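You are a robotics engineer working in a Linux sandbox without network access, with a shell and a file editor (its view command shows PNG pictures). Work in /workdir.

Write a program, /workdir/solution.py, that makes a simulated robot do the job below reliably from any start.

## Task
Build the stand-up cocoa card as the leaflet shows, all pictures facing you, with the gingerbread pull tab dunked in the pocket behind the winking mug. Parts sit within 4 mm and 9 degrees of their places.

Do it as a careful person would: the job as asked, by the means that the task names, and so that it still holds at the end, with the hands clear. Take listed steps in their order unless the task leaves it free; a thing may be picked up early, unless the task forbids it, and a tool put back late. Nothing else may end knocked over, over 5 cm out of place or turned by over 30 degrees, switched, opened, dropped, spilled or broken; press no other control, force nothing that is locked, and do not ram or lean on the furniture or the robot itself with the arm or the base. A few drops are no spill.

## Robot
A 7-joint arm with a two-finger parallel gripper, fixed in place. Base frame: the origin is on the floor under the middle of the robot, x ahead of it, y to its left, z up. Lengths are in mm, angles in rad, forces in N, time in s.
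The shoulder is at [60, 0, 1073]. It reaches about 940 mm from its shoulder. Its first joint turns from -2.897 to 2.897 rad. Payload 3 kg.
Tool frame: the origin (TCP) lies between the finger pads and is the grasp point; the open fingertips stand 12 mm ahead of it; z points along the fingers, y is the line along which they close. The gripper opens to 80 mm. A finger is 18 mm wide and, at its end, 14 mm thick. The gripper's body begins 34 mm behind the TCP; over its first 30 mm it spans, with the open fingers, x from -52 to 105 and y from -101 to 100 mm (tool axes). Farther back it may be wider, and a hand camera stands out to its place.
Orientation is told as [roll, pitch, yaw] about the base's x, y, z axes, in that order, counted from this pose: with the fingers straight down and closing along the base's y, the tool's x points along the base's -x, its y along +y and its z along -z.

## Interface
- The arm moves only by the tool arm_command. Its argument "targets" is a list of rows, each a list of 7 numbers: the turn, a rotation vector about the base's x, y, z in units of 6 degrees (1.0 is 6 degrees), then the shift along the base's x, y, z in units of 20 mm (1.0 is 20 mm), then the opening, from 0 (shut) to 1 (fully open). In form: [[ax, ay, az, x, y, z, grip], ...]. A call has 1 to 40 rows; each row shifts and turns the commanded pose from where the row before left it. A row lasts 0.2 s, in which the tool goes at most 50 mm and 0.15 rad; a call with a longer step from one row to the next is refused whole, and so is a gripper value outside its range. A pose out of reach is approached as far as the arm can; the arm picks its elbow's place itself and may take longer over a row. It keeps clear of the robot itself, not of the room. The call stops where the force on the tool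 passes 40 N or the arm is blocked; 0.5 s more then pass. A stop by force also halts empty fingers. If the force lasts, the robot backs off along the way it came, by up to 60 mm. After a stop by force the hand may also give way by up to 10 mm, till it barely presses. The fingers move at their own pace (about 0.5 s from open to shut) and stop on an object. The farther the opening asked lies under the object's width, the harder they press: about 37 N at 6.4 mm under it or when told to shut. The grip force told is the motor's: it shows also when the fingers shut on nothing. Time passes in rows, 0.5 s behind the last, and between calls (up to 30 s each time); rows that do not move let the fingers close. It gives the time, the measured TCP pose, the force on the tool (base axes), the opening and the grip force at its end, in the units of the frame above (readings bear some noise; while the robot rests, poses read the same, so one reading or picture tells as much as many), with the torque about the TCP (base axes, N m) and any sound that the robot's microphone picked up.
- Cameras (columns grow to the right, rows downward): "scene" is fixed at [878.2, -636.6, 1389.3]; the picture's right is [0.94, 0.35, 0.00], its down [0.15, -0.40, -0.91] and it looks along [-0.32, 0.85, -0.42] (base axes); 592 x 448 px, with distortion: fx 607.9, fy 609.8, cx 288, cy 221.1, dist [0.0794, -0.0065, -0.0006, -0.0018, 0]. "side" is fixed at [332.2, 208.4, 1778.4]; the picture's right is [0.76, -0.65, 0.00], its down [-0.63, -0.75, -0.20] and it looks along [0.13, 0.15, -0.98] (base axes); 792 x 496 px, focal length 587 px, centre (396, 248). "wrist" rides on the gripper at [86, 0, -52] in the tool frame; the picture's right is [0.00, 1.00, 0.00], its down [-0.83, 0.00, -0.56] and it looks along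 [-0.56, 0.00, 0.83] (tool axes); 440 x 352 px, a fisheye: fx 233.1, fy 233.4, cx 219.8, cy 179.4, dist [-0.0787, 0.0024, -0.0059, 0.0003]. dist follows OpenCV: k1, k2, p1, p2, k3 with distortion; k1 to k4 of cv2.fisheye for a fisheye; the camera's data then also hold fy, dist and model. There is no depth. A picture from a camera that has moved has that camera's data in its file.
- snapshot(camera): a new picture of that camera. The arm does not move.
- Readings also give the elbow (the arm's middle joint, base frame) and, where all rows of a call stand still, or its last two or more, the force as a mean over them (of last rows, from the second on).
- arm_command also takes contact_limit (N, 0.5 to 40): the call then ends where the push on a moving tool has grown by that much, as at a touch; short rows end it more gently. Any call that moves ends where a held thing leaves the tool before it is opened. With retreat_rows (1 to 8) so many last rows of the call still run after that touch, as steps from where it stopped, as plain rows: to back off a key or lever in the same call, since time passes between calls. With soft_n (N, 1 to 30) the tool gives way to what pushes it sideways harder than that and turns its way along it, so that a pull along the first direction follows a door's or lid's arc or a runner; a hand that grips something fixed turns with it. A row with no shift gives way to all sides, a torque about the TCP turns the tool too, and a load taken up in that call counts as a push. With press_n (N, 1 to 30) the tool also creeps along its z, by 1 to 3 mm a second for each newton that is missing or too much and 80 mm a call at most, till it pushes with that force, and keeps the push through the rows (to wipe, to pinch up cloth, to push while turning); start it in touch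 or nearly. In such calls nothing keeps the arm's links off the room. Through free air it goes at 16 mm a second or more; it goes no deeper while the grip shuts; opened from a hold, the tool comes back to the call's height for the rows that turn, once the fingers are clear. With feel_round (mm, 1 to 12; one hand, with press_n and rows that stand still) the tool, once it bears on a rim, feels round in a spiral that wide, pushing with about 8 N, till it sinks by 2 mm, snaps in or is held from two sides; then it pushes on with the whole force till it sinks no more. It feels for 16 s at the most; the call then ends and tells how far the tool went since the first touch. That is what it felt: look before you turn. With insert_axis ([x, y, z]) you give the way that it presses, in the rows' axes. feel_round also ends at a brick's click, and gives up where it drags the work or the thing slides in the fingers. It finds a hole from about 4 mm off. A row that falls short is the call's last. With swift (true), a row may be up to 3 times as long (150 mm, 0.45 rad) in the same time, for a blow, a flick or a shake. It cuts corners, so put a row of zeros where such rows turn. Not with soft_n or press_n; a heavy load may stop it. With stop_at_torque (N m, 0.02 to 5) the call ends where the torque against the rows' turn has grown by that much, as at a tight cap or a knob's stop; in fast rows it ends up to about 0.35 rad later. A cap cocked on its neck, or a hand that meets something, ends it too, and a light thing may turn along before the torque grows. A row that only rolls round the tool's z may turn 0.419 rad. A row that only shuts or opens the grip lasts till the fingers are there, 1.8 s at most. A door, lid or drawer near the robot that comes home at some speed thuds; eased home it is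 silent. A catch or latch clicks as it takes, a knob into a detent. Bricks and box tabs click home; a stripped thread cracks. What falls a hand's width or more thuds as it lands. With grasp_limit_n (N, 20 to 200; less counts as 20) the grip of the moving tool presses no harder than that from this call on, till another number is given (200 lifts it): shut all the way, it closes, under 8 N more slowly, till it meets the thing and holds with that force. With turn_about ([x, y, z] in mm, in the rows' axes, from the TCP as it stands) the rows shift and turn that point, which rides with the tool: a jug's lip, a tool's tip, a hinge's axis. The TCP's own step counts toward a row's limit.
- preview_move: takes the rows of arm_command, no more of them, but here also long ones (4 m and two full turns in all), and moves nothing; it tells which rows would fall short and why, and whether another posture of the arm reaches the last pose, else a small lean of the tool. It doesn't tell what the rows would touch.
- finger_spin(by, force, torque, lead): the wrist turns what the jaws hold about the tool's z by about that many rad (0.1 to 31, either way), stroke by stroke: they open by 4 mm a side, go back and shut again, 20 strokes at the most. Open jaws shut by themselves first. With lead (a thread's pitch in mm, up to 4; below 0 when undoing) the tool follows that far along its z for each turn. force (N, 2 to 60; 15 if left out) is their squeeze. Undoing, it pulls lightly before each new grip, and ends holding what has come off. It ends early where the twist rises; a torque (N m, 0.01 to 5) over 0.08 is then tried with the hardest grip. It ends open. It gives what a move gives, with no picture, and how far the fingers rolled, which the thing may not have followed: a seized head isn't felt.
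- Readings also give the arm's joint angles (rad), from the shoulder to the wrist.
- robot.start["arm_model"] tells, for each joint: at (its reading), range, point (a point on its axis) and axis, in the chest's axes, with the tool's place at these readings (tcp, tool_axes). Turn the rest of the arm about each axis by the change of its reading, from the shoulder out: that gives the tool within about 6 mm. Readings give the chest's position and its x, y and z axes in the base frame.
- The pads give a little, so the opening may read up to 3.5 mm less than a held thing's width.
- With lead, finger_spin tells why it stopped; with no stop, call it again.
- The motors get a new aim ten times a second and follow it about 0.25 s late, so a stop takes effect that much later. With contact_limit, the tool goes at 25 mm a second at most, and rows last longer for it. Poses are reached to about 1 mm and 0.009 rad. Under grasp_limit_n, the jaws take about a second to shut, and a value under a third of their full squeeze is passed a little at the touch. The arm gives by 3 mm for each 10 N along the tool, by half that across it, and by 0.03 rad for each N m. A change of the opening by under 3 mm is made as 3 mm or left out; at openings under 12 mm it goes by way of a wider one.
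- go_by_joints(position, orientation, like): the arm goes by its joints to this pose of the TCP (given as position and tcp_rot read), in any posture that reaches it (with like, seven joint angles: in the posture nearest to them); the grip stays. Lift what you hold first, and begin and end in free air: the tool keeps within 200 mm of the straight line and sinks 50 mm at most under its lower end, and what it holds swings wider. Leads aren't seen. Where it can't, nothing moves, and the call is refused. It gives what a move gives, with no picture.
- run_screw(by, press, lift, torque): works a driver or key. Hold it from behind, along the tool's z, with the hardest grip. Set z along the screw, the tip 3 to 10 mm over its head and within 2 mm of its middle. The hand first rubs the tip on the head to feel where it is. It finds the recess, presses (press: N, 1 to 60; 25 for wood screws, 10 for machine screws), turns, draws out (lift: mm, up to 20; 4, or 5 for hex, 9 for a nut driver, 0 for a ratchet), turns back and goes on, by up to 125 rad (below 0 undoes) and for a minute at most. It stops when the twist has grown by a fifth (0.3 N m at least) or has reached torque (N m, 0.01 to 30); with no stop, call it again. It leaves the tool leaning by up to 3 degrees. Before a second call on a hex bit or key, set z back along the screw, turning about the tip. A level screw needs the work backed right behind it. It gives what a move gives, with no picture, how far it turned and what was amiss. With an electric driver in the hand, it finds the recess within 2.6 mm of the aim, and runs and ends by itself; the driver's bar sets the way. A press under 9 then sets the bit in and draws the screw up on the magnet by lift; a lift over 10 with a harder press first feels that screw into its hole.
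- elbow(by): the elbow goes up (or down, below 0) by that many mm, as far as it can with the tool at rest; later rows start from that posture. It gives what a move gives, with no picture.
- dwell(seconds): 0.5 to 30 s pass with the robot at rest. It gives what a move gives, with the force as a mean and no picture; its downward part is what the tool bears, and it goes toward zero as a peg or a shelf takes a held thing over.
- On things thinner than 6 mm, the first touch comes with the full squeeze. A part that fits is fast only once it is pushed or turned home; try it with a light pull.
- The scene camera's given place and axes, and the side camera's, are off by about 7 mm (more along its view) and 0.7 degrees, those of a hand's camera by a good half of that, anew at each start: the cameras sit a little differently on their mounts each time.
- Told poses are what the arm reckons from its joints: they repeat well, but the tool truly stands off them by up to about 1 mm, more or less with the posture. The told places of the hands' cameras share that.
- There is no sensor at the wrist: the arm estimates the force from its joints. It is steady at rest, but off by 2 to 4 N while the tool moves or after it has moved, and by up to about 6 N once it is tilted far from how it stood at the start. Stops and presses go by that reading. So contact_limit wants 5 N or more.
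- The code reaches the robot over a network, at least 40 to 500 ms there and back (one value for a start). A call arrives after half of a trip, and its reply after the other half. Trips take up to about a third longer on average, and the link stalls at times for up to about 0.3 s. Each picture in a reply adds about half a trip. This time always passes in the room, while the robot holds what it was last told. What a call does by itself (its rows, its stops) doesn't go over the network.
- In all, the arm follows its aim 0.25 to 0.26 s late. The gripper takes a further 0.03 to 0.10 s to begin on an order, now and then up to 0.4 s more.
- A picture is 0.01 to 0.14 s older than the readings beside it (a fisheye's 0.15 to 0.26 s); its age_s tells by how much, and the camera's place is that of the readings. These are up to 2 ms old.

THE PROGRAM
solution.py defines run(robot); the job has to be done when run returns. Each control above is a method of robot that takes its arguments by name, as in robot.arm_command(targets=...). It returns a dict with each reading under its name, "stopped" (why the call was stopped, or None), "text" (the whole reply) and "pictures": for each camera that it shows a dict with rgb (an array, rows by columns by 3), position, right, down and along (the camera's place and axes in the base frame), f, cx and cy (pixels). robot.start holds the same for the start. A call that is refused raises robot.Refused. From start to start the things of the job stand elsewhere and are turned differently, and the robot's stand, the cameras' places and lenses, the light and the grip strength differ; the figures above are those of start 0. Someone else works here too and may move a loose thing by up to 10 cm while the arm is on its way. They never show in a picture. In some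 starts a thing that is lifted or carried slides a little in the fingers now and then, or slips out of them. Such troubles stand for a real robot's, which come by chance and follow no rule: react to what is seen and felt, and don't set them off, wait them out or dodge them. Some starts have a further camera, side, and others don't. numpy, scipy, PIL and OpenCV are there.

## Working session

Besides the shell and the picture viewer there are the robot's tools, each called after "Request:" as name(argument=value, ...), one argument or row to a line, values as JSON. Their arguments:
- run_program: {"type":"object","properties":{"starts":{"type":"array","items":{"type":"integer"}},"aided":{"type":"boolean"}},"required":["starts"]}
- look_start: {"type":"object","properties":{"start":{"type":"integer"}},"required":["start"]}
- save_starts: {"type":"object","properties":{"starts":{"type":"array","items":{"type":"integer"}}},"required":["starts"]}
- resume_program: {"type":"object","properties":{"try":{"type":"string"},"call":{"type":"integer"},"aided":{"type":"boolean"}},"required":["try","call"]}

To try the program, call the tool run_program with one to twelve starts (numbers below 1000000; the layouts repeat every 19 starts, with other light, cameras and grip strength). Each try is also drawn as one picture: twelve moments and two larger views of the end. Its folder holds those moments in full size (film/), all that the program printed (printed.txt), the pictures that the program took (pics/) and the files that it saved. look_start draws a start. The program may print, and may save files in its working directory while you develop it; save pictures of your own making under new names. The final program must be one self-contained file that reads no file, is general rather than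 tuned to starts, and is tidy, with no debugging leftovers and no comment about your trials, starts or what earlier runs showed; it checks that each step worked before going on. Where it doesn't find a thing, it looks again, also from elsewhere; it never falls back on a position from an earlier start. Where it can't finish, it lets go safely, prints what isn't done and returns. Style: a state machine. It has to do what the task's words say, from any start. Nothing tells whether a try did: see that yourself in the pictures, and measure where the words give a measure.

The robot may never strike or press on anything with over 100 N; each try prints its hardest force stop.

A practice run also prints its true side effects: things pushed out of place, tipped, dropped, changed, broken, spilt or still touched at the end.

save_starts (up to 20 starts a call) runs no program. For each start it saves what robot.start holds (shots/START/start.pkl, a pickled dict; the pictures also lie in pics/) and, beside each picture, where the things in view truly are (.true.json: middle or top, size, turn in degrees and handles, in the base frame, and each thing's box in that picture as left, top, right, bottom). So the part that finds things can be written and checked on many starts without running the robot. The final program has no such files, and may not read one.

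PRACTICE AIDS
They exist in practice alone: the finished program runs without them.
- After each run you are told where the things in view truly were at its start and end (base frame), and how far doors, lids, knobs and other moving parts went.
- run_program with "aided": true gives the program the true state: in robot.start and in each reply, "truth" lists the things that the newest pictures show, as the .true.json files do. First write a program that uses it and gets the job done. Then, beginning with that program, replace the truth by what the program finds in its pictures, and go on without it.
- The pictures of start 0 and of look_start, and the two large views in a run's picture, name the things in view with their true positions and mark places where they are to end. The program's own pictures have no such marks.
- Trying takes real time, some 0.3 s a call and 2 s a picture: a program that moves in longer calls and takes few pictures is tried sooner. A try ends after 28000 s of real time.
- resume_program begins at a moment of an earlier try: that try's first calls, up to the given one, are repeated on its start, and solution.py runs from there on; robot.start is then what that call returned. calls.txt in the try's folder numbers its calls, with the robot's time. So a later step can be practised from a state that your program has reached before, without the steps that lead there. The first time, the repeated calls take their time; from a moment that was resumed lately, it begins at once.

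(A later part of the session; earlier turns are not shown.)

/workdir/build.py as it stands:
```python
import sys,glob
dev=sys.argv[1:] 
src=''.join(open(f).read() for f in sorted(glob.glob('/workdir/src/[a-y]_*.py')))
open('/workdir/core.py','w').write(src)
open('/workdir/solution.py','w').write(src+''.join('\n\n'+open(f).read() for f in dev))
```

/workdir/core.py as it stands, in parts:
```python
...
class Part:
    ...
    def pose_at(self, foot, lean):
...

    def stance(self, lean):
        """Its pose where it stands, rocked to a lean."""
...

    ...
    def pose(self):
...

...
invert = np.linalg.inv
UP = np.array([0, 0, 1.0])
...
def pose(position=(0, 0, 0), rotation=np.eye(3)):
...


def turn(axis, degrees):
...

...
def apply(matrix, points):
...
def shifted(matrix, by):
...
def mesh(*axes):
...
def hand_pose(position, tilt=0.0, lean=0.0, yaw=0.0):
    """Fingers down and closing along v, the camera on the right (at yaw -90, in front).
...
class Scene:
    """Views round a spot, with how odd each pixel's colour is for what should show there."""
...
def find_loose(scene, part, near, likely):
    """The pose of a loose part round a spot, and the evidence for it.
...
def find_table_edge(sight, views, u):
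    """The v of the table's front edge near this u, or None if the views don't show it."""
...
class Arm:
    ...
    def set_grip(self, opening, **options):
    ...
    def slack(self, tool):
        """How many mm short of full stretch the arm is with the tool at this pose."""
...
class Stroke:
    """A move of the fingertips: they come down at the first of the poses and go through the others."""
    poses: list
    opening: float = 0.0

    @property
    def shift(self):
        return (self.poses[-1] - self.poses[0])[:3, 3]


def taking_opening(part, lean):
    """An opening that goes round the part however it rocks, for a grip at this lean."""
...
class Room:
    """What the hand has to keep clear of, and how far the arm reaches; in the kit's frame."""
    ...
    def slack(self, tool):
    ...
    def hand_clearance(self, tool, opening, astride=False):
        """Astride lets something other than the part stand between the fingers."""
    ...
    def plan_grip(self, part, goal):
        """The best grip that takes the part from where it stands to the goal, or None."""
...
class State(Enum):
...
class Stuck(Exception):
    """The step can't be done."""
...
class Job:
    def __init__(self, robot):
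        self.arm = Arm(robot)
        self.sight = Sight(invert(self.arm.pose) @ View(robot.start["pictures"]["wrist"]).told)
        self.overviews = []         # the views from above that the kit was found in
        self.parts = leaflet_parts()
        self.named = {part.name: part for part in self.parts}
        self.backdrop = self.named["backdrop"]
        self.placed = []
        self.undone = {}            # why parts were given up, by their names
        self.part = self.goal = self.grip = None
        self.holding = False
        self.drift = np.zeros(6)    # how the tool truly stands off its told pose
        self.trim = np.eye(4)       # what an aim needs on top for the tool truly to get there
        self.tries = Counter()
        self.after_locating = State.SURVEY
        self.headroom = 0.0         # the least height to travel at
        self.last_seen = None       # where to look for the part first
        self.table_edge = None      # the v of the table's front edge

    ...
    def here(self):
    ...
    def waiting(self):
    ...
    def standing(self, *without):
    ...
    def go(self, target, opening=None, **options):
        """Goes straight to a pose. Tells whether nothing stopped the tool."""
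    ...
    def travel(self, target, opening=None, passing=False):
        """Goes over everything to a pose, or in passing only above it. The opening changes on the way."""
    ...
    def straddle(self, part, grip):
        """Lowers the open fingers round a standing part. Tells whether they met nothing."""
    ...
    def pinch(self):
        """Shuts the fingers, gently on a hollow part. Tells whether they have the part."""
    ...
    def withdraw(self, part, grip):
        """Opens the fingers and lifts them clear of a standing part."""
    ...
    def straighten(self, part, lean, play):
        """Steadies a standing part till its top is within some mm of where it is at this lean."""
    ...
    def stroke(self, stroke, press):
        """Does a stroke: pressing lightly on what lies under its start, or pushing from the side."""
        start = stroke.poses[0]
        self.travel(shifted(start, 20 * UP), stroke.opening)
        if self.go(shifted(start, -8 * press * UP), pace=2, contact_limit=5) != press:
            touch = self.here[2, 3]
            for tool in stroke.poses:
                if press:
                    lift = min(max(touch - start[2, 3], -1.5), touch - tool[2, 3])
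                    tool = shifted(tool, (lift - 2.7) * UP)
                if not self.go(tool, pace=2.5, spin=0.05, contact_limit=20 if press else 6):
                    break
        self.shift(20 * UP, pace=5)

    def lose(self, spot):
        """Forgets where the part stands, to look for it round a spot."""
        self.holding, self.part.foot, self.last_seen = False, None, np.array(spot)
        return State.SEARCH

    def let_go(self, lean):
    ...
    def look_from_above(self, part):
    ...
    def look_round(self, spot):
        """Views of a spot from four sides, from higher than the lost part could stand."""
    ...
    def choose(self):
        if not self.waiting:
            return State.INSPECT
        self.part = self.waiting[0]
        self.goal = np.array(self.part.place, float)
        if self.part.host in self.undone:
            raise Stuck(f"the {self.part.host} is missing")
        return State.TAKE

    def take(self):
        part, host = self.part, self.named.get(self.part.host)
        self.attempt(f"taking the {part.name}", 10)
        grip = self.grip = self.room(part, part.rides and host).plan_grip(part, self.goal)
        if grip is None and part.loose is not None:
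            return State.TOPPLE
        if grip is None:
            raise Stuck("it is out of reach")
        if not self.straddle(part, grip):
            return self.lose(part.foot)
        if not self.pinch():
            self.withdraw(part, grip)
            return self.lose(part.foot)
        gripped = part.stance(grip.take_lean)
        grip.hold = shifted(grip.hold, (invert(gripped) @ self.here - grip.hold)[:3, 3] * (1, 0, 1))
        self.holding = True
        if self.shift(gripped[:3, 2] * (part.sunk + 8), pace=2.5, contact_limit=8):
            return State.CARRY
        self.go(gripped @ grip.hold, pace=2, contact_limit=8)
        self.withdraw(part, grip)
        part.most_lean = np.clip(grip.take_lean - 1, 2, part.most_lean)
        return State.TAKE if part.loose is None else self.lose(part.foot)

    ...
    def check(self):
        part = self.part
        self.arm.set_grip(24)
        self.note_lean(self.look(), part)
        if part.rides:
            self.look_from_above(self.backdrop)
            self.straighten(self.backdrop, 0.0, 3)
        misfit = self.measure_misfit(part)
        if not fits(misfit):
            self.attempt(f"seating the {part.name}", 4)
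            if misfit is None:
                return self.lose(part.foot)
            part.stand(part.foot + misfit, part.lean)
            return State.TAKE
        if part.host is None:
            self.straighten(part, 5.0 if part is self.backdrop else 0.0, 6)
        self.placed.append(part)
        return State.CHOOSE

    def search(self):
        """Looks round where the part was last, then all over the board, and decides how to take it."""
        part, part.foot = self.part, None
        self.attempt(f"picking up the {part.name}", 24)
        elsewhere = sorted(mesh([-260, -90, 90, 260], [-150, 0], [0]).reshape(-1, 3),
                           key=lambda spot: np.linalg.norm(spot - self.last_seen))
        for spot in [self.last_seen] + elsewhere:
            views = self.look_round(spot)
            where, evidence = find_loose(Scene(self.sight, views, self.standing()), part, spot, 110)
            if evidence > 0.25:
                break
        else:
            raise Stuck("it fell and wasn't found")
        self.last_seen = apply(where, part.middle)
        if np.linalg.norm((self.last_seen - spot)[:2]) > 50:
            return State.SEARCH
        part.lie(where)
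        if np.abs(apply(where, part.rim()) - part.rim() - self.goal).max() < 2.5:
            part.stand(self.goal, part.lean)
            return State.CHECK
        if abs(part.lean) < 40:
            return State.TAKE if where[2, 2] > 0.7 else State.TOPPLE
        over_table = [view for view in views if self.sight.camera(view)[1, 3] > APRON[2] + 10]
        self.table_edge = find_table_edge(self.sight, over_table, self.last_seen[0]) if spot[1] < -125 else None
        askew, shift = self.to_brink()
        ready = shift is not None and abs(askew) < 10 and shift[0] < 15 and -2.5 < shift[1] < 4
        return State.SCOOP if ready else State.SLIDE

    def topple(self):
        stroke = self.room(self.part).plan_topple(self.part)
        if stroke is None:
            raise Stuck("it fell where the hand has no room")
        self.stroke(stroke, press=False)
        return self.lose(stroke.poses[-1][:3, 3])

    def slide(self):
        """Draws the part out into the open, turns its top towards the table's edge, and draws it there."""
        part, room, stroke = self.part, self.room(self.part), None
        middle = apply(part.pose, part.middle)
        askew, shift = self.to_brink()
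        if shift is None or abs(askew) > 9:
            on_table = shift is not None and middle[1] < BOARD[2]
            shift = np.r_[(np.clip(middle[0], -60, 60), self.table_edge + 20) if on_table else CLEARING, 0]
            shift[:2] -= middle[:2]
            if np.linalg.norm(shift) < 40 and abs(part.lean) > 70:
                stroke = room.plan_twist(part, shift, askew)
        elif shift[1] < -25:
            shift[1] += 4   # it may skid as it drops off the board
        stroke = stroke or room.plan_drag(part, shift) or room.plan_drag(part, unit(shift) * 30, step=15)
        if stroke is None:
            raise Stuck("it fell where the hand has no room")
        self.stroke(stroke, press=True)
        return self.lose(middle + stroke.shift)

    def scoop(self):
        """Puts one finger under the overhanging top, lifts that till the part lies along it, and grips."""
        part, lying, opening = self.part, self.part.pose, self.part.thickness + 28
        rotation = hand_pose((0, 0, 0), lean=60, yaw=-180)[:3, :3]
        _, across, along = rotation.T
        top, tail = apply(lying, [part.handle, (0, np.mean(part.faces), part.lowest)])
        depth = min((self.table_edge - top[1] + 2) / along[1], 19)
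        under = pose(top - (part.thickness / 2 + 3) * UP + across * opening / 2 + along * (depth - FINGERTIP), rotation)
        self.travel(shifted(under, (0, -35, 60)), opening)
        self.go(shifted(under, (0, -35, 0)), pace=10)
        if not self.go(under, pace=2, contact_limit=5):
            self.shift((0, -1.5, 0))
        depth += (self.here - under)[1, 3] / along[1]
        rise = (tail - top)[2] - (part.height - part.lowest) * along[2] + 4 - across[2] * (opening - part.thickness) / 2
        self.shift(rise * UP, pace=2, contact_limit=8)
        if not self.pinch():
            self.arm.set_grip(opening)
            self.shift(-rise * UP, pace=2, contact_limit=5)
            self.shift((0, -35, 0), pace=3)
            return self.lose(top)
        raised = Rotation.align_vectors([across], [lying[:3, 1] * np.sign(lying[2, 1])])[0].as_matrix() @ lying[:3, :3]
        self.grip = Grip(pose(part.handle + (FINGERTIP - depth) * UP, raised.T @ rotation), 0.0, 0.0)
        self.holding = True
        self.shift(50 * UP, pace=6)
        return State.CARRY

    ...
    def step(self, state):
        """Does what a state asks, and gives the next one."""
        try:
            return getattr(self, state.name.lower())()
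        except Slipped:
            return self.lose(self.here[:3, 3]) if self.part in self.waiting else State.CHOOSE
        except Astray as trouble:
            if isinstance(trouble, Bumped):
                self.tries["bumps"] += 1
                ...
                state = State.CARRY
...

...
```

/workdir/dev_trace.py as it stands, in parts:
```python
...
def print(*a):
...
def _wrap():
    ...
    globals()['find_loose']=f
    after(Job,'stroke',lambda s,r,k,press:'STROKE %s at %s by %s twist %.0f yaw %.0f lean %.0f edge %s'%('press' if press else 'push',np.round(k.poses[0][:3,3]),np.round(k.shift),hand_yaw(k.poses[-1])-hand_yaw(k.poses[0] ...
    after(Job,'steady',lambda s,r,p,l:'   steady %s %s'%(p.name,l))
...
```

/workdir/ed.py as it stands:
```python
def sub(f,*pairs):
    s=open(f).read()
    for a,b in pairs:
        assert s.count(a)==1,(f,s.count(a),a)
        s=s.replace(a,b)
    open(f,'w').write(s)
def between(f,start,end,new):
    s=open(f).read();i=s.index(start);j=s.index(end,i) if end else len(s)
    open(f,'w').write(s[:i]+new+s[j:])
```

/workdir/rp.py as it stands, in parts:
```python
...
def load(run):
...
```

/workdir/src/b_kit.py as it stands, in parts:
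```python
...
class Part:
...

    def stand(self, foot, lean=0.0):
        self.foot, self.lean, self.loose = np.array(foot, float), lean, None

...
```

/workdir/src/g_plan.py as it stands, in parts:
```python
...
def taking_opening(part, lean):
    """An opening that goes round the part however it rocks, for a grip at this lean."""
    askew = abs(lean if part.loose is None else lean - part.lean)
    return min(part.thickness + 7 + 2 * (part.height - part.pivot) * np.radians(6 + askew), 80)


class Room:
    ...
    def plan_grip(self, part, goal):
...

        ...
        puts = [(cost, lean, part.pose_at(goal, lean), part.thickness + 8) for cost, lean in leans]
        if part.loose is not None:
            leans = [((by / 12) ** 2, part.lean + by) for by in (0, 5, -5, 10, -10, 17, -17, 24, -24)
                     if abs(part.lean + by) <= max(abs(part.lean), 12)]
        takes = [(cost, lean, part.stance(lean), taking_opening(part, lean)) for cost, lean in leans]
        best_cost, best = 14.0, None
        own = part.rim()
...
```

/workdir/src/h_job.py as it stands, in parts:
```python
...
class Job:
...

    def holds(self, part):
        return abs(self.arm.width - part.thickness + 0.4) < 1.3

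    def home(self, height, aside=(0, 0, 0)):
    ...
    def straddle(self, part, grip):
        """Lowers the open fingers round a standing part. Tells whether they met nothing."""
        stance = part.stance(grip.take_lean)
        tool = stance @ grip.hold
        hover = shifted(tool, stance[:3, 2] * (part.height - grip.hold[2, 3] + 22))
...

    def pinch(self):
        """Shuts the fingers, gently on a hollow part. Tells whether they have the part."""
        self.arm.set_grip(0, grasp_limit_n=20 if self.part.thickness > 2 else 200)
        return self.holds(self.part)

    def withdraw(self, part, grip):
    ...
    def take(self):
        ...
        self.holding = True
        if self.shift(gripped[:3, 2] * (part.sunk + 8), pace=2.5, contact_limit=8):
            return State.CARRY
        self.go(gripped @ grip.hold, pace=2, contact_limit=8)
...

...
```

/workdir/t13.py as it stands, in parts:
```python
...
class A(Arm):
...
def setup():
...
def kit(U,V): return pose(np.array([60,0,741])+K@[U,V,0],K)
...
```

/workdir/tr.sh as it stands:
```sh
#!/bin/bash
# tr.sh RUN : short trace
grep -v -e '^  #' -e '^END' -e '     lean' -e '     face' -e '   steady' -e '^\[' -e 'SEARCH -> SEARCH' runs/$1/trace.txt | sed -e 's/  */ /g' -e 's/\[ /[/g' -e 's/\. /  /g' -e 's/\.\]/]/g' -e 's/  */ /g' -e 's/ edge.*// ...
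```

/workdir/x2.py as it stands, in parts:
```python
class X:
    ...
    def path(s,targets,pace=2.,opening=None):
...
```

```bash
cd /workdir && cat > /tmp/e1.py <<'EOF'
import sys; sys.path.insert(0,'/workdir')
from ed import *
f='src/h_job.py'
sub(f,
("        self.last_seen = None       # where to look for the part first\n",
 "        self.likely = None          # the pose that a lost part is expected in\n"
 "        self.shaken = False         # whether something has fallen since the last step\n"),
('''        """Does a stroke: pressing lightly on what lies under its start, or pushing from the side."""
        start = stroke.poses[0]
        self.travel(shifted(start, 20 * UP), stroke.opening)
        if self.go(shifted(start, -8 * press * UP), pace=2, contact_limit=5) != press:
            touch = self.here[2, 3]
            for tool in stroke.poses:
                if press:
                    lift = min(max(touch - start[2, 3], -1.5), touch - tool[2, 3])
                    tool = shifted(tool, (lift - 2.7) * UP)
                if not self.go(tool, pace=2.5, spin=0.05, contact_limit=20 if press else 6):
                    break
        self.shift(20 * UP, pace=5)

    def lose(self, spot):
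        """Forgets where the part stands, to look for it round a spot."""
        self.holding, self.part.foot, self.last_seen = False, None, np.array(spot)
        return State.SEARCH
''',
'''        """Presses lightly on a part or pushes it from the side. Gives the move that the hand made."""
        start = stroke.poses[0]
        self.travel(shifted(start, 20 * UP), stroke.opening)
        touched = not self.go(shifted(start, -8 * press * UP), pace=2, contact_limit=5)
        begin = self.here
        for tool in stroke.poses if touched == press else []:
            if press:
                lift = min(max((begin - start)[2, 3], -1.5), (begin - tool)[2, 3])
                tool = shifted(tool, (lift - 2.7) * UP)
            if not self.go(tool, pace=2.5, spin=0.05, contact_limit=20 if press else 6):
                break
        move = self.here @ invert(begin)
        self.shift(20 * UP, pace=5)
        return move

    def lose(self, likely):
        """Forgets where the part stands, to look for it round a likely pose."""
        self.holding, self.part.foot, self.likely, self.shaken = False, None, likely, True
        return State.SEARCH
'''),
('''        self.part = self.waiting[0]
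        self.goal''','''        if self.shaken and self.backdrop in self.waiting[1:]:
            self.look_from_above(self.backdrop)
            self.straighten(self.backdrop, -5.0, 6)
        self.part, self.shaken = self.waiting[0], False
        self.goal'''),
('''        if not self.straddle(part, grip):
            return self.lose(part.foot)
        if not self.pinch():
            self.withdraw(part, grip)
            return self.lose(part.foot)
''','''        if not self.straddle(part, grip):
            return self.lose(part.pose)
        if not self.pinch():
            self.withdraw(part, grip)
            return self.lose(part.pose)
'''),
("return State.TAKE if part.loose is None else self.lose(part.foot)","return State.TAKE if part.loose is None else self.lose(part.pose)"),
('''            if misfit is None:
                return self.lose(part.foot)''','''            if misfit is None:
                return self.lose(part.pose)'''),
('''        elsewhere = sorted(mesh([-260, -90, 90, 260], [-150, 0], [0]).reshape(-1, 3),
                           key=lambda spot: np.linalg.norm(spot - self.last_seen))
        for spot in [self.last_seen] + elsewhere:
            views = self.look_round(spot)
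            where, evidence = find_loose(Scene(self.sight, views, self.standing()), part, spot, 110)
            if evidence > 0.25:
                break
        else:
            raise Stuck("it fell and wasn't found")
        self.last_seen = apply(where, part.middle)
        if np.linalg.norm((self.last_seen - spot)[:2]) > 50:
            return State.SEARCH
''','''        expected = apply(self.likely, part.middle)
        elsewhere = sorted(mesh([-260, -90, 90, 260], [-150, 0], [0]).reshape(-1, 3),
                           key=lambda spot: np.linalg.norm(spot - expected))
        for spot in [expected] + elsewhere:
            views = self.look_round(spot)
            where, evidence = find_loose(Scene(self.sight, views, self.standing()), part, spot, self.likely)
            if evidence > 0.75:
                break
        else:
            raise Stuck("it fell and wasn't found")
        middle = apply(where, part.middle)
        if np.linalg.norm((middle - spot)[:2]) > 50:
            return self.lose(where)
'''),
("find_table_edge(self.sight, over_table, self.last_seen[0])","find_table_edge(self.sight, over_table, middle[0])"),
('''        self.stroke(stroke, press=False)
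        return self.lose(stroke.poses[-1][:3, 3])
''','''        return self.lose(self.stroke(stroke, press=False) @ self.part.pose)
'''),
('''        self.stroke(stroke, press=True)
        return self.lose(middle + stroke.shift)
''','''        return self.lose(self.stroke(stroke, press=True) @ part.pose)
'''),
("            return self.lose(top)\n","            return self.lose(lying)\n"),
("return self.lose(self.here[:3, 3]) if self.part in self.waiting else State.CHOOSE","return self.lose(self.held) if self.part in self.waiting else State.CHOOSE"),
)
sub('src/g_plan.py',('''    opening: float = 0.0

    @property
    def shift(self):
        return (self.poses[-1] - self.poses[0])[:3, 3]
''','''    opening: float = 0.0
'''))
sub('dev_trace.py',("np.round(k.shift)","np.round((k.poses[-1]-k.poses[0])[:3,3])"))
EOF
python3 /tmp/e1.py && grep -n "\.shift\b" src/*.py | grep -v "self.shift(" ; python3 build.py && python3 -m pyflakes core.py 2>/dev/null; python3 -c "import core"; cat t13.py; sed -n 1,400p src/e_parts.py | grep -n "def \|class "
```

```text
from rp import *
import sys
class A(Arm):
    def __init__(s): s.shoulder=np.array([60,0,1073.])
W=[(289.5,-150,13),(184.5,-85,13),(184.6,-150,13),(-200,-150,13),(-330,-150,13),(237,-150,13),(340,-85,13),(-185,-70,13),(-335,-70,13),(-258.5,-70,13),(237,-85,13),(289.5,-85,13),(-260,35,13),(250,5,22)]
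def setup():
    parts=leaflet_parts()
    for p,w in zip(parts,W): p.foot=np.array(w,float)
    parts[12].lean=-5;parts[9].lean=-3;parts[10].lean=3
    return parts
def kit(U,V): return pose(np.array([60,0,741])+K@[U,V,0],K)
if __name__=='__main__':
  for U,V in eval(sys.argv[1]):
    print('==',U,V);parts=setup()
    for p in parts:
        t=time.time();R=Room(A(),kit(U,V),[q for q in parts if q is not p and not(p.rides and q.name=='backdrop')]);goal=np.array(p.place,float)
        g=R.plan_grip(p,goal)
        if g is None: print('%-18s NONE %.1fs'%(p.name,time.time()-t))
        else:
            a,b=p.pose_at(p.foot,g.take_lean)@g.hold,p.pose_at(goal,g.put_lean)@g.hold
            w=R.way(shifted(a,(0,0,p.sunk+8)),shifted(b,(0,0,p.sunk+8)),2,p,g.hold)
            print('%-18s u %6.1f depth %4.1f tilt %3.0f leans %.1f %.1f clear %4.1f %4.1f slack %3.0f %3.0f  H %.0f %.1fs'%(p.name,g.hold[0,3],p.height-g.hold[2,3]+12,np.degrees(np.arcsin(g.hold[0,2])),g.take_lean,g.put_lean,R.hand_clearance(a,taking_opening(p,g.take_lean),p.rides),R.hand_clearance(b,p.thickness+8,p.rides),R.slack(a),R.slack(b),w[0][2,3],time.time()-t))
        p.foot=goal;p.lean=0
8:def elevation(sight, view, plane, us, zs, blocks=()):
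15:def likeness(part, picture, seen, zs):
20:    def at(values, u):
37:def find_parts(sight, rows, parts):
65:def paleness(sight, view, points):
71:def measure_lean(sight, view, part):
96:def face_plane(part):
100:def face_grid(part, margin=0):
106:def learn_face(sight, part):
112:def match_face(sight, view, part, blocks, margin=14):
```

```bash
cd /workdir && cat rp.py | head -20; cat > t28.py <<'EOF'
from t13 import *
U,V=188,768
parts=setup()
for p in parts[:13]: p.foot=np.array(p.place,float);p.lean=0
b=parts[13]
R=Room(A(),kit(U,V),parts[:12])
goal=np.array(b.place,float)
for u in (-30,-45,-52):
  for tilt in (30,40,50,60,70,80):
    hold=hand_pose((u,0,17),tilt)
    s=''
    for lean in (3,6,9,12):
        a=b.pose_at(b.foot,lean)@hold;c=b.pose_at(goal,lean)@hold
        s+=' | %d: %4.0f %4.0f cl %4.1f put %4.0f %4.0f'%(lean,R.slack(a),R.slack(shifted(a,28*UP)),R.hand_clearance(a,taking_opening(b,lean),True),R.slack(c),R.hand_clearance(c,15,True))
    print(u,tilt,s)
parts=setup()
for p in parts[:6]: p.foot=np.array(p.place,float);p.lean=0
c=parts[6]
for without in ([],[parts[11]],[parts[11],parts[10]]):
    R=Room(A(),kit(U,V),[q for q in parts if q is not c and q not in without])
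    g=R.plan_grip(c,np.array(c.place,float))
    print(len(without),g and (g.hold[:3,3],np.degrees(np.arcsin(g.hold[0,2])),g.take_lean,g.put_lean,R.slack(c.stance(g.take_lean)@g.hold)))
EOF
python3 t28.py
```

```text
from core import *
import pickle,time
from lib import save,grid,K
np.set_printoptions(precision=2,suppress=True,linewidth=200)
def unpack(r):
    r=dict(r)
    if r.get('pictures'): r['pictures']={k:dict(p,rgb=cv2.imdecode(np.frombuffer(p['rgb'],np.uint8),1)) for k,p in r['pictures'].items()}
    return r
def load(run):
    return [(n,k,unpack(r)) for n,k,r in pickle.load(open(f'runs/{run}/log.pkl','rb'))]
def survey(run):
    L=load(run);st=L[0][2]
    class Rb: start=st
    arm=Arm(Rb);vs=[];w=80
    for n,k,r in L[1:]:
        if n=='snapshot': vs.append(View(r['pictures']['wrist'],w))
        elif 'width' in r: w=r['width']
    views=[View(p,80) for p in st['pictures'].values()]
    S=Sight(invert(arm.pose)@View(st['pictures']['wrist']).told)
    S.kit,sc=search_board(views,[v.told for v in views],(400,0),900,np.arange(700,801,20),[-45],10)
-30 30  | 3:  -29  -24 cl  5.9 put    5   12 | 6:  -22  -17 cl  6.1 put   14   12 | 9:  -15  -10 cl  6.2 put   23   12 | 12:   -9   -4 cl  6.3 put   31   12
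-30 40  | 3:  -24  -19 cl -11.9 put    2   12 | 6:  -18  -12 cl -11.4 put   11   12 | 9:  -12   -6 cl -11.8 put   19   12 | 12:   -6   -1 cl -11.7 put   26   12
-30 50  | 3:  -22  -16 cl -14.2 put   -2   12 | 6:  -17  -11 cl -14.8 put    5   12 | 9:  -12   -6 cl -15.4 put   12   12 | 12:   -7   -1 cl -16.1 put   19   12
-30 60  | 3:  -23  -17 cl -17.4 put   -8   12 | 6:  -19  -12 cl -17.2 put   -2   12 | 9:  -15   -8 cl -16.9 put    3   12 | 12:  -12   -5 cl -17.4 put    8   12
-30 70  | 3:  -28  -20 cl -20.0 put  -15   12 | 6:  -25  -17 cl -20.0 put  -12   12 | 9:  -22  -15 cl -20.0 put   -8   12 | 12:  -19  -12 cl -20.1 put   -4   12
-30 80  | 3:  -35  -27 cl -24.5 put  -25   12 | 6:  -34  -26 cl -25.3 put  -23   12 | 9:  -32  -24 cl -26.0 put  -21   12 | 12:  -31  -22 cl -26.7 put  -18   12
-45 30  | 3:  -23  -19 cl -6.6 put    5   12 | 6:  -16  -11 cl -6.2 put   14   12 | 9:   -9   -5 cl -5.6 put   23   12 | 12:   -3    2 cl -5.0 put   31   12
-45 40  | 3:  -18  -13 cl -22.3 put    2   12 | 6:  -12   -7 cl -22.2 put   10   12 | 9:   -6   -1 cl -19.7 put   18   12 | 12:   -1    5 cl -17.0 put   26   12
-45 50  | 3:  -17  -11 cl -24.9 put   -3   12 | 6:  -12   -6 cl -24.3 put    4   12 | 9:   -7   -1 cl -21.7 put   11   12 | 12:   -2    4 cl -19.0 put   18   12
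-45 60  | 3:  -19  -12 cl -26.6 put   -9   12 | 6:  -14   -8 cl -26.8 put   -4   12 | 9:  -11   -4 cl -26.2 put    2   12 | 12:   -7    0 cl -26.6 put    7   12
-45 70  | 3:  -23  -16 cl -26.3 put  -17   12 | 6:  -20  -13 cl -26.9 put  -13   12 | 9:  -18  -10 cl -26.5 put  -10   12 | 12:  -15   -7 cl -26.7 put   -6   12
-45 80  | 3:  -31  -23 cl -26.9 put  -27   12 | 6:  -30  -21 cl -26.8 put  -25   12 | 9:  -28  -20 cl -26.9 put  -23   12 | 12:  -27  -18 cl -26.9 put  -21   12
-52 30  | 3:  -21  -16 cl -12.7 put    5   12 | 6:  -13   -9 cl -12.2 put   14   12 | 9:   -7   -2 cl -11.7 put   23   12 | 12:   -0    5 cl -11.1 put   31   12
-52 40  | 3:  -16  -11 cl -26.5 put    2   12 | 6:  -10   -5 cl -23.4 put   10   12 | 9:   -4    1 cl -20.7 put   18   12 | 12:    2    7 cl -18.1 put   25   12
-52 50  | 3:  -15   -9 cl -25.6 put   -3   12 | 6:  -10   -4 cl -24.6 put    4   12 | 9:   -5    2 cl -22.3 put   10   12 | 12:    0    6 cl -20.2 put   17   12
-52 60  | 3:  -17  -10 cl -26.7 put  -10   12 | 6:  -12   -6 cl -26.7 put   -4   12 | 9:   -8   -2 cl -26.3 put    1   12 | 12:   -5    2 cl -26.8 put    6   12
-52 70  | 3:  -22  -14 cl -27.0 put  -18   12 | 6:  -19  -11 cl -27.0 put  -14   12 | 9:  -16   -8 cl -27.0 put  -11   12 | 12:  -13   -5 cl -26.7 put   -7   12
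-52 80  | 3:  -30  -21 cl -26.9 put  -28   12 | 6:  -28  -20 cl -27.0 put  -26   12 | 9:  -26  -18 cl -26.9 put  -24   12 | 12:  -25  -16 cl -26.7 put  -22   12
0 None
1 (array([-11.11,   0.  ,  43.  ]), np.float64(29.999999999999996), np.float64(5.0), np.float64(0.0), np.float64(9.727506385373317))
2 (array([-11.11,   0.  ,  43.  ]), np.float64(29.999999999999996), np.float64(5.0), np.float64(0.0), np.float64(9.727506385373317))
```

```bash
cd /workdir && cp -r src bak/src_031 && cat > /tmp/e2.py <<'EOF'
import sys; sys.path.insert(0,'/workdir')
from ed import *
sub('src/b_kit.py',('''    def stand(self, foot, lean=0.0):''','''    def in_jaws(self, lean):
        """Its pose in jaws at a lean. Where its seat doesn't allow that, it takes it once it's out."""
        if self.loose is not None or lean <= self.most_lean:
            return self.stance(lean)
        pinched = self.handle - 4 * UP
        return self.stance(2.0) @ pose(pinched, turn("x", lean - 2.0)) @ pose(-pinched)

    def stand(self, foot, lean=0.0):'''))
sub('src/g_plan.py',
("askew = abs(lean if part.loose is None else lean - part.lean)","askew = min(lean, part.most_lean) if part.loose is None else abs(lean - part.lean)"),
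('''        if part.loose is not None:
            leans = [((by''','''        if part.loose is None:
            leans += [(8 + lean / 5, lean) for lean in (10, 13, 16, 19, 22)]
        else:
            leans = [((by'''),
("lean, part.stance(lean), taking_opening","lean, part.in_jaws(lean), taking_opening"),
("best_cost, best = 14.0, None","best_cost, best = 18.0, None"),
)
sub('src/h_job.py',
('''    def holds(self, part):
        return abs(self.arm.width - part.thickness + 0.4) < 1.3
''','''    def holds(self, part):
        return self.arm.width > part.thickness - 1.7
'''),
("        stance = part.stance(grip.take_lean)\n","        stance = part.in_jaws(grip.take_lean)\n"),
('''    def pinch(self):
        """Shuts the fingers, gently on a hollow part. Tells whether they have the part."""
        self.arm.set_grip(0, grasp_limit_n=20 if self.part.thickness > 2 else 200)
        return self.holds(self.part)
''','''    def pinch(self, askew=0.0):
        """Shuts the fingers, gently on a hollow part. Tells whether they have just that part."""
        self.arm.set_grip(0, grasp_limit_n=20 if self.part.thickness > 2 or askew else 200)
        return self.holds(self.part) and self.arm.width < self.part.thickness + 0.9 + askew / 3
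'''),
('''        if not self.pinch():
            self.withdraw(part, grip)
            return self.lose(part.pose)
        gripped = part.stance(grip.take_lean)
''','''        askew = max(grip.take_lean - part.most_lean, 0) * (part.loose is None)
        if not self.pinch(askew):
            self.withdraw(part, grip)
            return self.lose(part.pose)
        gripped = part.in_jaws(grip.take_lean)
'''),
('''        if self.shift(gripped[:3, 2] * (part.sunk + 8), pace=2.5, contact_limit=8):
''','''        out = part.stance(grip.take_lean - askew)[:3, 2] * (part.sunk + 8)
        if self.shift(out, pace=2.5, contact_limit=8 + askew):
'''),
)
EOF
python3 /tmp/e2.py && python3 build.py && sed -i 's/a,b=p.pose_at(p.foot,g.take_lean)@g.hold/a,b=p.in_jaws(g.take_lean)@g.hold/; s/,2,p,g.hold)/,2,0,p,g.hold)/' t13.py && python3 t13.py "[(188,768)]"; python3 t13.py "[(138,718),(38,768),(188,668),(-12,718),(188,568),(88,718)]" | awk '$0~/==/ || $0~/NONE/ || $0~/leans [0-9][0-9]/'
```

```text
== 188 768
gingerbread man    u    0.0 depth  6.0 tilt   0 leans 4.0 0.0 clear  3.7  9.0 slack  35  64  H 108 5.2s
tree biscuit       u   -0.4 depth 16.0 tilt  12 leans 0.0 1.0 clear  4.2  2.9 slack  42  61  H 72 3.5s
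gingerbread girl   u    0.0 depth 13.0 tilt   0 leans 0.0 0.0 clear 10.9  4.0 slack  80  29  H 72 1.0s
snowflake cup      u   -0.5 depth 15.0 tilt   0 leans 0.0 0.0 clear 12.0 11.0 slack 184  35  H 114 0.1s
marshmallow cup    u    0.6 depth 15.0 tilt   0 leans 0.0 0.0 clear 12.0 11.0 slack 168  19  H 124 0.2s
left candy cane    u   -0.8 depth 17.0 tilt   0 leans 0.0 0.0 clear  6.1 12.0 slack  54  42  H 138 0.1s
right candy cane   u   -7.7 depth 16.0 tilt   6 leans 22.0 2.0 clear  4.1 12.0 slack   9  13  H 119 3.1s
cream topped mug   u    1.2 depth 20.0 tilt   0 leans 0.0 0.0 clear 10.6 11.1 slack 106  15  H 158 0.1s
dotted mug         u   -8.2 depth 15.0 tilt   0 leans 0.0 2.0 clear 10.2 12.0 slack  88  13  H 163 0.5s
winking mug        u   -7.8 depth 24.0 tilt  18 leans 0.0 2.0 clear  5.4  4.8 slack  86   6  H 156 0.6s
pull tab           u   -1.8 depth 14.0 tilt  18 leans 0.0 3.0 clear 12.0 12.0 slack  31  12  H 185 0.4s
speech bubble      u   -9.5 depth 15.0 tilt  18 leans 1.0 4.0 clear 12.0  3.5 slack  13  11  H 186 1.8s
backdrop           u  -39.4 depth 14.0 tilt   6 leans 4.0 5.0 clear 12.0 12.0 slack  13  11  H 159 1.9s
banner             u  -49.2 depth 12.0 tilt  18 leans 22.0 5.0 clear  5.9 12.0 slack  12  13  H 171 0.9s
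== 138 718
== 38 768
== 188 668
== -12 718
== 188 568
== 88 718
```

```bash
cd /workdir && grep -n "in_jaws" src/*.py && python3 build.py dev_trace.py dev_log.py && python3 -c "import solution"
```

```text
src/b_kit.py:62:    def in_jaws(self, lean):
src/g_plan.py:100:        takes = [(cost, lean, part.in_jaws(lean), taking_opening(part, lean)) for cost, lean in leans]
src/h_job.py:155:        stance = part.in_jaws(grip.take_lean)
src/h_job.py:390:        gripped = part.in_jaws(grip.take_lean)
```

Request:
run_program(
  starts=[3],
  aided=true,
)

```text
start 3: the program ran to its end; ended at 1148 s after 675 calls; force stops 0; side effects: none; picture: runs/032_start3/film.png
truly, at the start (base frame, mm): gingerbread man cutout middle [834.0, 99.0, 764.0], turned -45.0 degrees; tree biscuit cutout middle [807.0, 218.0, 767.0], turned -45.0 degrees; gingerbread girl cutout middle [760.0, 173.0, 766.0], turned -45.0 degrees; candy cane cutout middle [914.0, 111.0, 773.0], turned -45.0 degrees; snowflake cup cutout middle [488.0, 446.0, 770.0], turned -45.0 degrees; marshmallow cup cutout middle [395.0, 538.0, 770.0], turned -45.0 degrees; candy cane cutout middle [795.0, 138.0, 773.0], turned -45.0 degrees; cream topped mug cutout middle [553.0, 494.0, 777.0], turned -45.0 degrees; dotted mug cutout middle [446.0, 600.0, 773.0], turned -45.0 degrees; winking mug cutout middle [504.0, 549.0, 773.0], turned -45.0 degrees; speech bubble cutout middle [880.0, 145.0, 784.0], turned -45.0 degrees; gingerbread pull tab middle [841.0, 181.0, 784.0], turned -45.0 degrees; snowflake backdrop middle [574.0, 617.0, 795.0], turned -45.0 degrees; folded greeting banner middle [916.0, 237.0, 773.0], turned -45.0 degrees
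truly, at the end (base frame, mm): gingerbread man cutout middle [655.0, 430.0, 765.0], turned -45.0 degrees; tree biscuit cutout middle [703.0, 381.0, 768.0], turned -45.0 degrees; gingerbread girl cutout middle [753.0, 331.0, 767.0], turned -45.0 degrees; candy cane cutout middle [792.0, 327.0, 789.0], turned -45.0 degrees; snowflake cup cutout middle [690.0, 431.0, 785.0], turned -45.0 degrees; marshmallow cup cutout middle [739.0, 384.0, 785.0], turned -45.0 degrees; candy cane cutout middle [654.0, 467.0, 789.0], turned -45.0 degrees; cream topped mug cutout middle [685.0, 474.0, 806.0], turned -45.0 degrees; dotted mug cutout middle [734.0, 428.0, 802.0], turned -45.0 degrees; winking mug cutout middle [784.0, 383.0, 802.0], turned -45.0 degrees; speech bubble cutout middle [810.0, 346.0, 813.0], turned -45.0 degrees; gingerbread pull tab middle [789.0, 382.0, 829.0], turned -45.0 degrees; snowflake backdrop middle [764.0, 435.0, 824.0], turned -45.0 degrees; folded greeting banner middle [905.0, 234.0, 773.0], turned -46.0 degrees; green project board middle [704.0, 378.0, 755.0], turned -46.0 degrees; stepped card base middle [733.0, 405.0, 762.0], turned -45.0 degrees
Not done: the banner (it fell and wasn't found).
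```

```bash
cd /workdir && ./tr.sh 032_start3 | sed -n '/right candy/,+4p;/TOOK backdrop/,$p' | head -40; grep -A14 "TOOK backdrop" runs/032_start3/trace.txt | tail -8 | cut -c1-170; cat lg.py
```

```text
TOOK right candy cane [-7.9 0 44.9] tilt 6 22 2.0 w 2.0 17.7
 push left 14.8 STOP at [-0.2 -0.5]
 feel left 5.2 
TOOK cream topped mug [0.6 0 48.6] tilt 0 0.0 0.0 w 2.4 30.2
 push left 0.1 at [0.3 0.4]
TOOK backdrop [-29.3 0 89.2] tilt 6 3.0 5.0 w 1.3 29.8
 push left 10.5 STOP at [1.2 0.3]
 feel left 10.3 
 push left 11.8 STOP at [1.9 -5.7]
! #416 backdrop PUT -> PUT [-29 33 151]
 push left 7.9 STOP at [0.6 0.1]
 feel left 7.8 
 push left 17.3 STOP at [0 -6.1]
! #424 backdrop PUT -> PUT [-30 33 159]
 push left 10.0 STOP at [1 -1.7]
 feel left 0.3 
TOOK banner [-48.6 0 20.9] tilt 18 22 5.0 w 9.0 17.8
! #449 banner CARRY -> SEARCH [203 -64 87]
! look astray 452 [np.float64(0.3780487804878049)]
! #452 banner SEARCH -> LOCATE [271 -60 96]
! #463 banner LOCATE -> SEARCH [-32 -70 250]
FOUND #472 1.43 [245 1 48] up [-0.01 0.69 -0.72] [-0.4 4.8 -15.6] yaw -1 tilt 0
FOUND #481 0.92 [247 2 47] up [0.01 0.67 -0.75] [0.3 5.1 -15.2] yaw -1 tilt 0
STROKE press at [279 5 64] by [-17 -11 -2] twist 0 yaw -90 lean 32
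FOUND #499 0.67 [245 0 47] up [-0 0.68 -0.74] [-3.6 3.9 -15.4] yaw -1 tilt 0
FOUND #509 0.53 [245 0 47] up [0 0.71 -0.71] [-1.1 4.3 -15.2] yaw -1 tilt 0
FOUND #521 -0.19 [-12 -53 24] up [0.01 0.12 -0.99] [253.8 55.4 8.1] yaw -1 tilt 0
FOUND #531 0.93 [211 -17 60] up [-0.42 0.55 -0.72] [32 21.7 -28.5] yaw -1 tilt 0
FOUND #539 0.64 [243 -2 50] up [0 0.53 -0.85] [-2.2 6.1 -18.5] yaw -1 tilt 0
FOUND #549 0.60 [239 0 47] up [0.01 0.71 -0.71] [4.5 5.2 -15.3] yaw -1 tilt 0
FOUND #561 0.03 [12 -53 24] up [-0 0.09 -1 ] [229 55.8 7.8] yaw -1 tilt 0
FOUND #571 0.46 [191 -30 70] up [-0.66 0.42 -0.62] [51.7 34.9 -37.8] yaw -1 tilt 0
FOUND #580 -0.71 [-14 -58 49] up [-0.4 0.75 -0.52] [255.1 61.5 -17.3] yaw -1 tilt 0
FOUND #592 -0.17 [-48 -51 17] up [-0.01 -0.1 1 ] [291.4 55.3 14.6] yaw -1 tilt 0
FOUND #601 -0.55 [-19 -47 60] up [-0.76 0.48 -0.43] [260.2 51.3 -28.3] yaw -1 tilt 0
FOUND #610 -0.35 [-421 18 31] up [0.61 0.3 -0.73] [665.1 -12.3 0.6] yaw -1 tilt 0
FOUND #618 -0.72 [-303 -58 13] up [-0.09 0.55 -0.83] [544.3 61.7 18.9] yaw -1 tilt 0
! #618 banner SEARCH -> GIVE_UP [-281 -149 102]
Not done: the banner (it fell and wasn't found).
     push left 7.9 STOP at [0.6 0.1]
     feel left 7.8 
     push left 17.3 STOP at [ 0.  -6.1]
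! #424 backdrop PUT -> PUT [-30.  33. 159.]
  #425 t711 [0.8  0.72] [-29.8  32.  158.9] HELD true-est [ 1.   0.6 -0.6] yaw 0 tilt 5
     push left 10.0 STOP at [ 1.  -1.7]
     feel left 0.3  it sank and bears again, or is held from two sides; 
  #433 t727 [0.81 0.75] [-28.7  39.2 159.4] stand true-est [ 0.8 -0.6 -0.3] yaw 0 tilt 6
import sys
from rp import *
L=load(sys.argv[1]);a=int(sys.argv[2]);b=int(sys.argv[3]) if len(sys.argv)>3 else len(L)
kit,mount,me,looks=pickle.load(open(f'runs/{sys.argv[1]}/cal.pkl','rb'))
for i in range(a,min(b,len(L))):
    n,k,r=L[i]
    _,kit,drift,me,name,hold=[l for l in looks if l[0]<=i][-1]
    if n=='snapshot': print(i,'snap',name);continue
    T=np.array(k.get('targets',[[0]*7]))
    tool=invert(kit)@pose(r['position'],Rotation.from_euler('xyz',r['tcp_rot']).as_matrix()@np.diag([-1,1,-1.]))@nudge(drift)
    s=''
    if hold is not False:
        p=[p for p in leaflet_parts() if p.name==name][0];P=tool@invert(hold)
        s='tab %s rot %s'%(np.round(apply(P,(0,0,p.lowest))-p.place,1),np.round(Rotation.from_matrix(P[:3,:3]).as_rotvec(degrees=True),1))
    print(i,'r%d'%len(T),'g%.0f'%(T[-1,6]*80),'d',np.round(T[:,3:6].sum(0)*20@kit[:3,:3],1),s or np.round(tool[:3,3],1),'F',np.round(np.array(r['contact_force'])@kit[:3,:3],1),'w',r['width'],(r['stopped'] or '')[8:17])
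```

```bash
cd /workdir && python3 lg.py 032_start3 440 452; python3 - <<'EOF'
from rp import *
L=load('032_start3')
for i in range(446,450): print(i,L[i][2].get('stopped'),L[i][1].keys())
ims=[L[i][2]['pictures']['wrist']['rgb'] for i in range(436,474) if L[i][0]=='snapshot']
print(len(ims))
ims=[ims[k] for k in (1,2,-4,-3,-2,-1)]
im=np.vstack([np.hstack(ims[:3]),np.hstack(ims[3:])])
cv2.imwrite('v/a.png',im[...,::-1])
EOF
```

```text
440 r2 g17 d [-2.3 -2.7 -0.4] [200.9  -4.7  62.5] F [0.1 1.8 0.9] w 17.2 
441 r6 g17 d [ -0.    8.2 -20.4] [200.5   4.   41.7] F [-0.4  1.9  0.5] w 17.2 
442 r2 g17 d [ 0.2 -0.6  0. ] [200.6   3.9  41.7] F [-0.3  3.   1.1] w 17.2 
443 r2 g17 d [ 0.1 -0.3  0. ] [201.    2.8  42.1] F [0.1 3.2 1.6] w 17.2 
444 r2 g17 d [-0.1  0.3 -0.2] [200.6   2.8  41.9] F [0.1 3.5 1.8] w 17.2 
445 r2 g17 d [ 0.   0.3 -0.1] [200.6   2.8  41.8] F [0.1 3.5 1.8] w 17.2 
446 r4 g0 d [0. 0. 0.] [201.3   2.6  42.4] F [3.2 4.7 2.3] w 9.5 
447 r11 g0 d [-0.  -2.7 25.9] [202.9   0.   67. ] F [4.9 5.  0.5] w 9.0 
448 r2 g0 d [-0. -0. 20.] [201.1   0.6  87.8] F [0.9 2.9 0.6] w 7.0 
449 r5 g0 d [   3.4 -114.4    0. ] [202.6 -64.3  87.5] F [-1.   3.1  0.2] w 0.0 in row 3:
450 r2 g0 d [-0.  -0.   8.6] [202.6 -64.1  95.6] F [-0.5  2.5  0.5] w 0.0 
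451 r4 g80 d [68.5  4.2  0. ] [271.  -60.3  96.6] F [-2.3  0.6  0.4] w 80.1 
446 None dict_keys(['targets', 'grasp_limit_n'])
447 None dict_keys(['targets', 'contact_limit'])
448 None dict_keys(['targets'])
449 stopped in row 3: the held thing left the tool; the commanded pose is now the measured one dict_keys(['targets'])Traceback (most recent call last):
  File "<stdin>", line 4, in <module>
KeyError: 'wrist'
```

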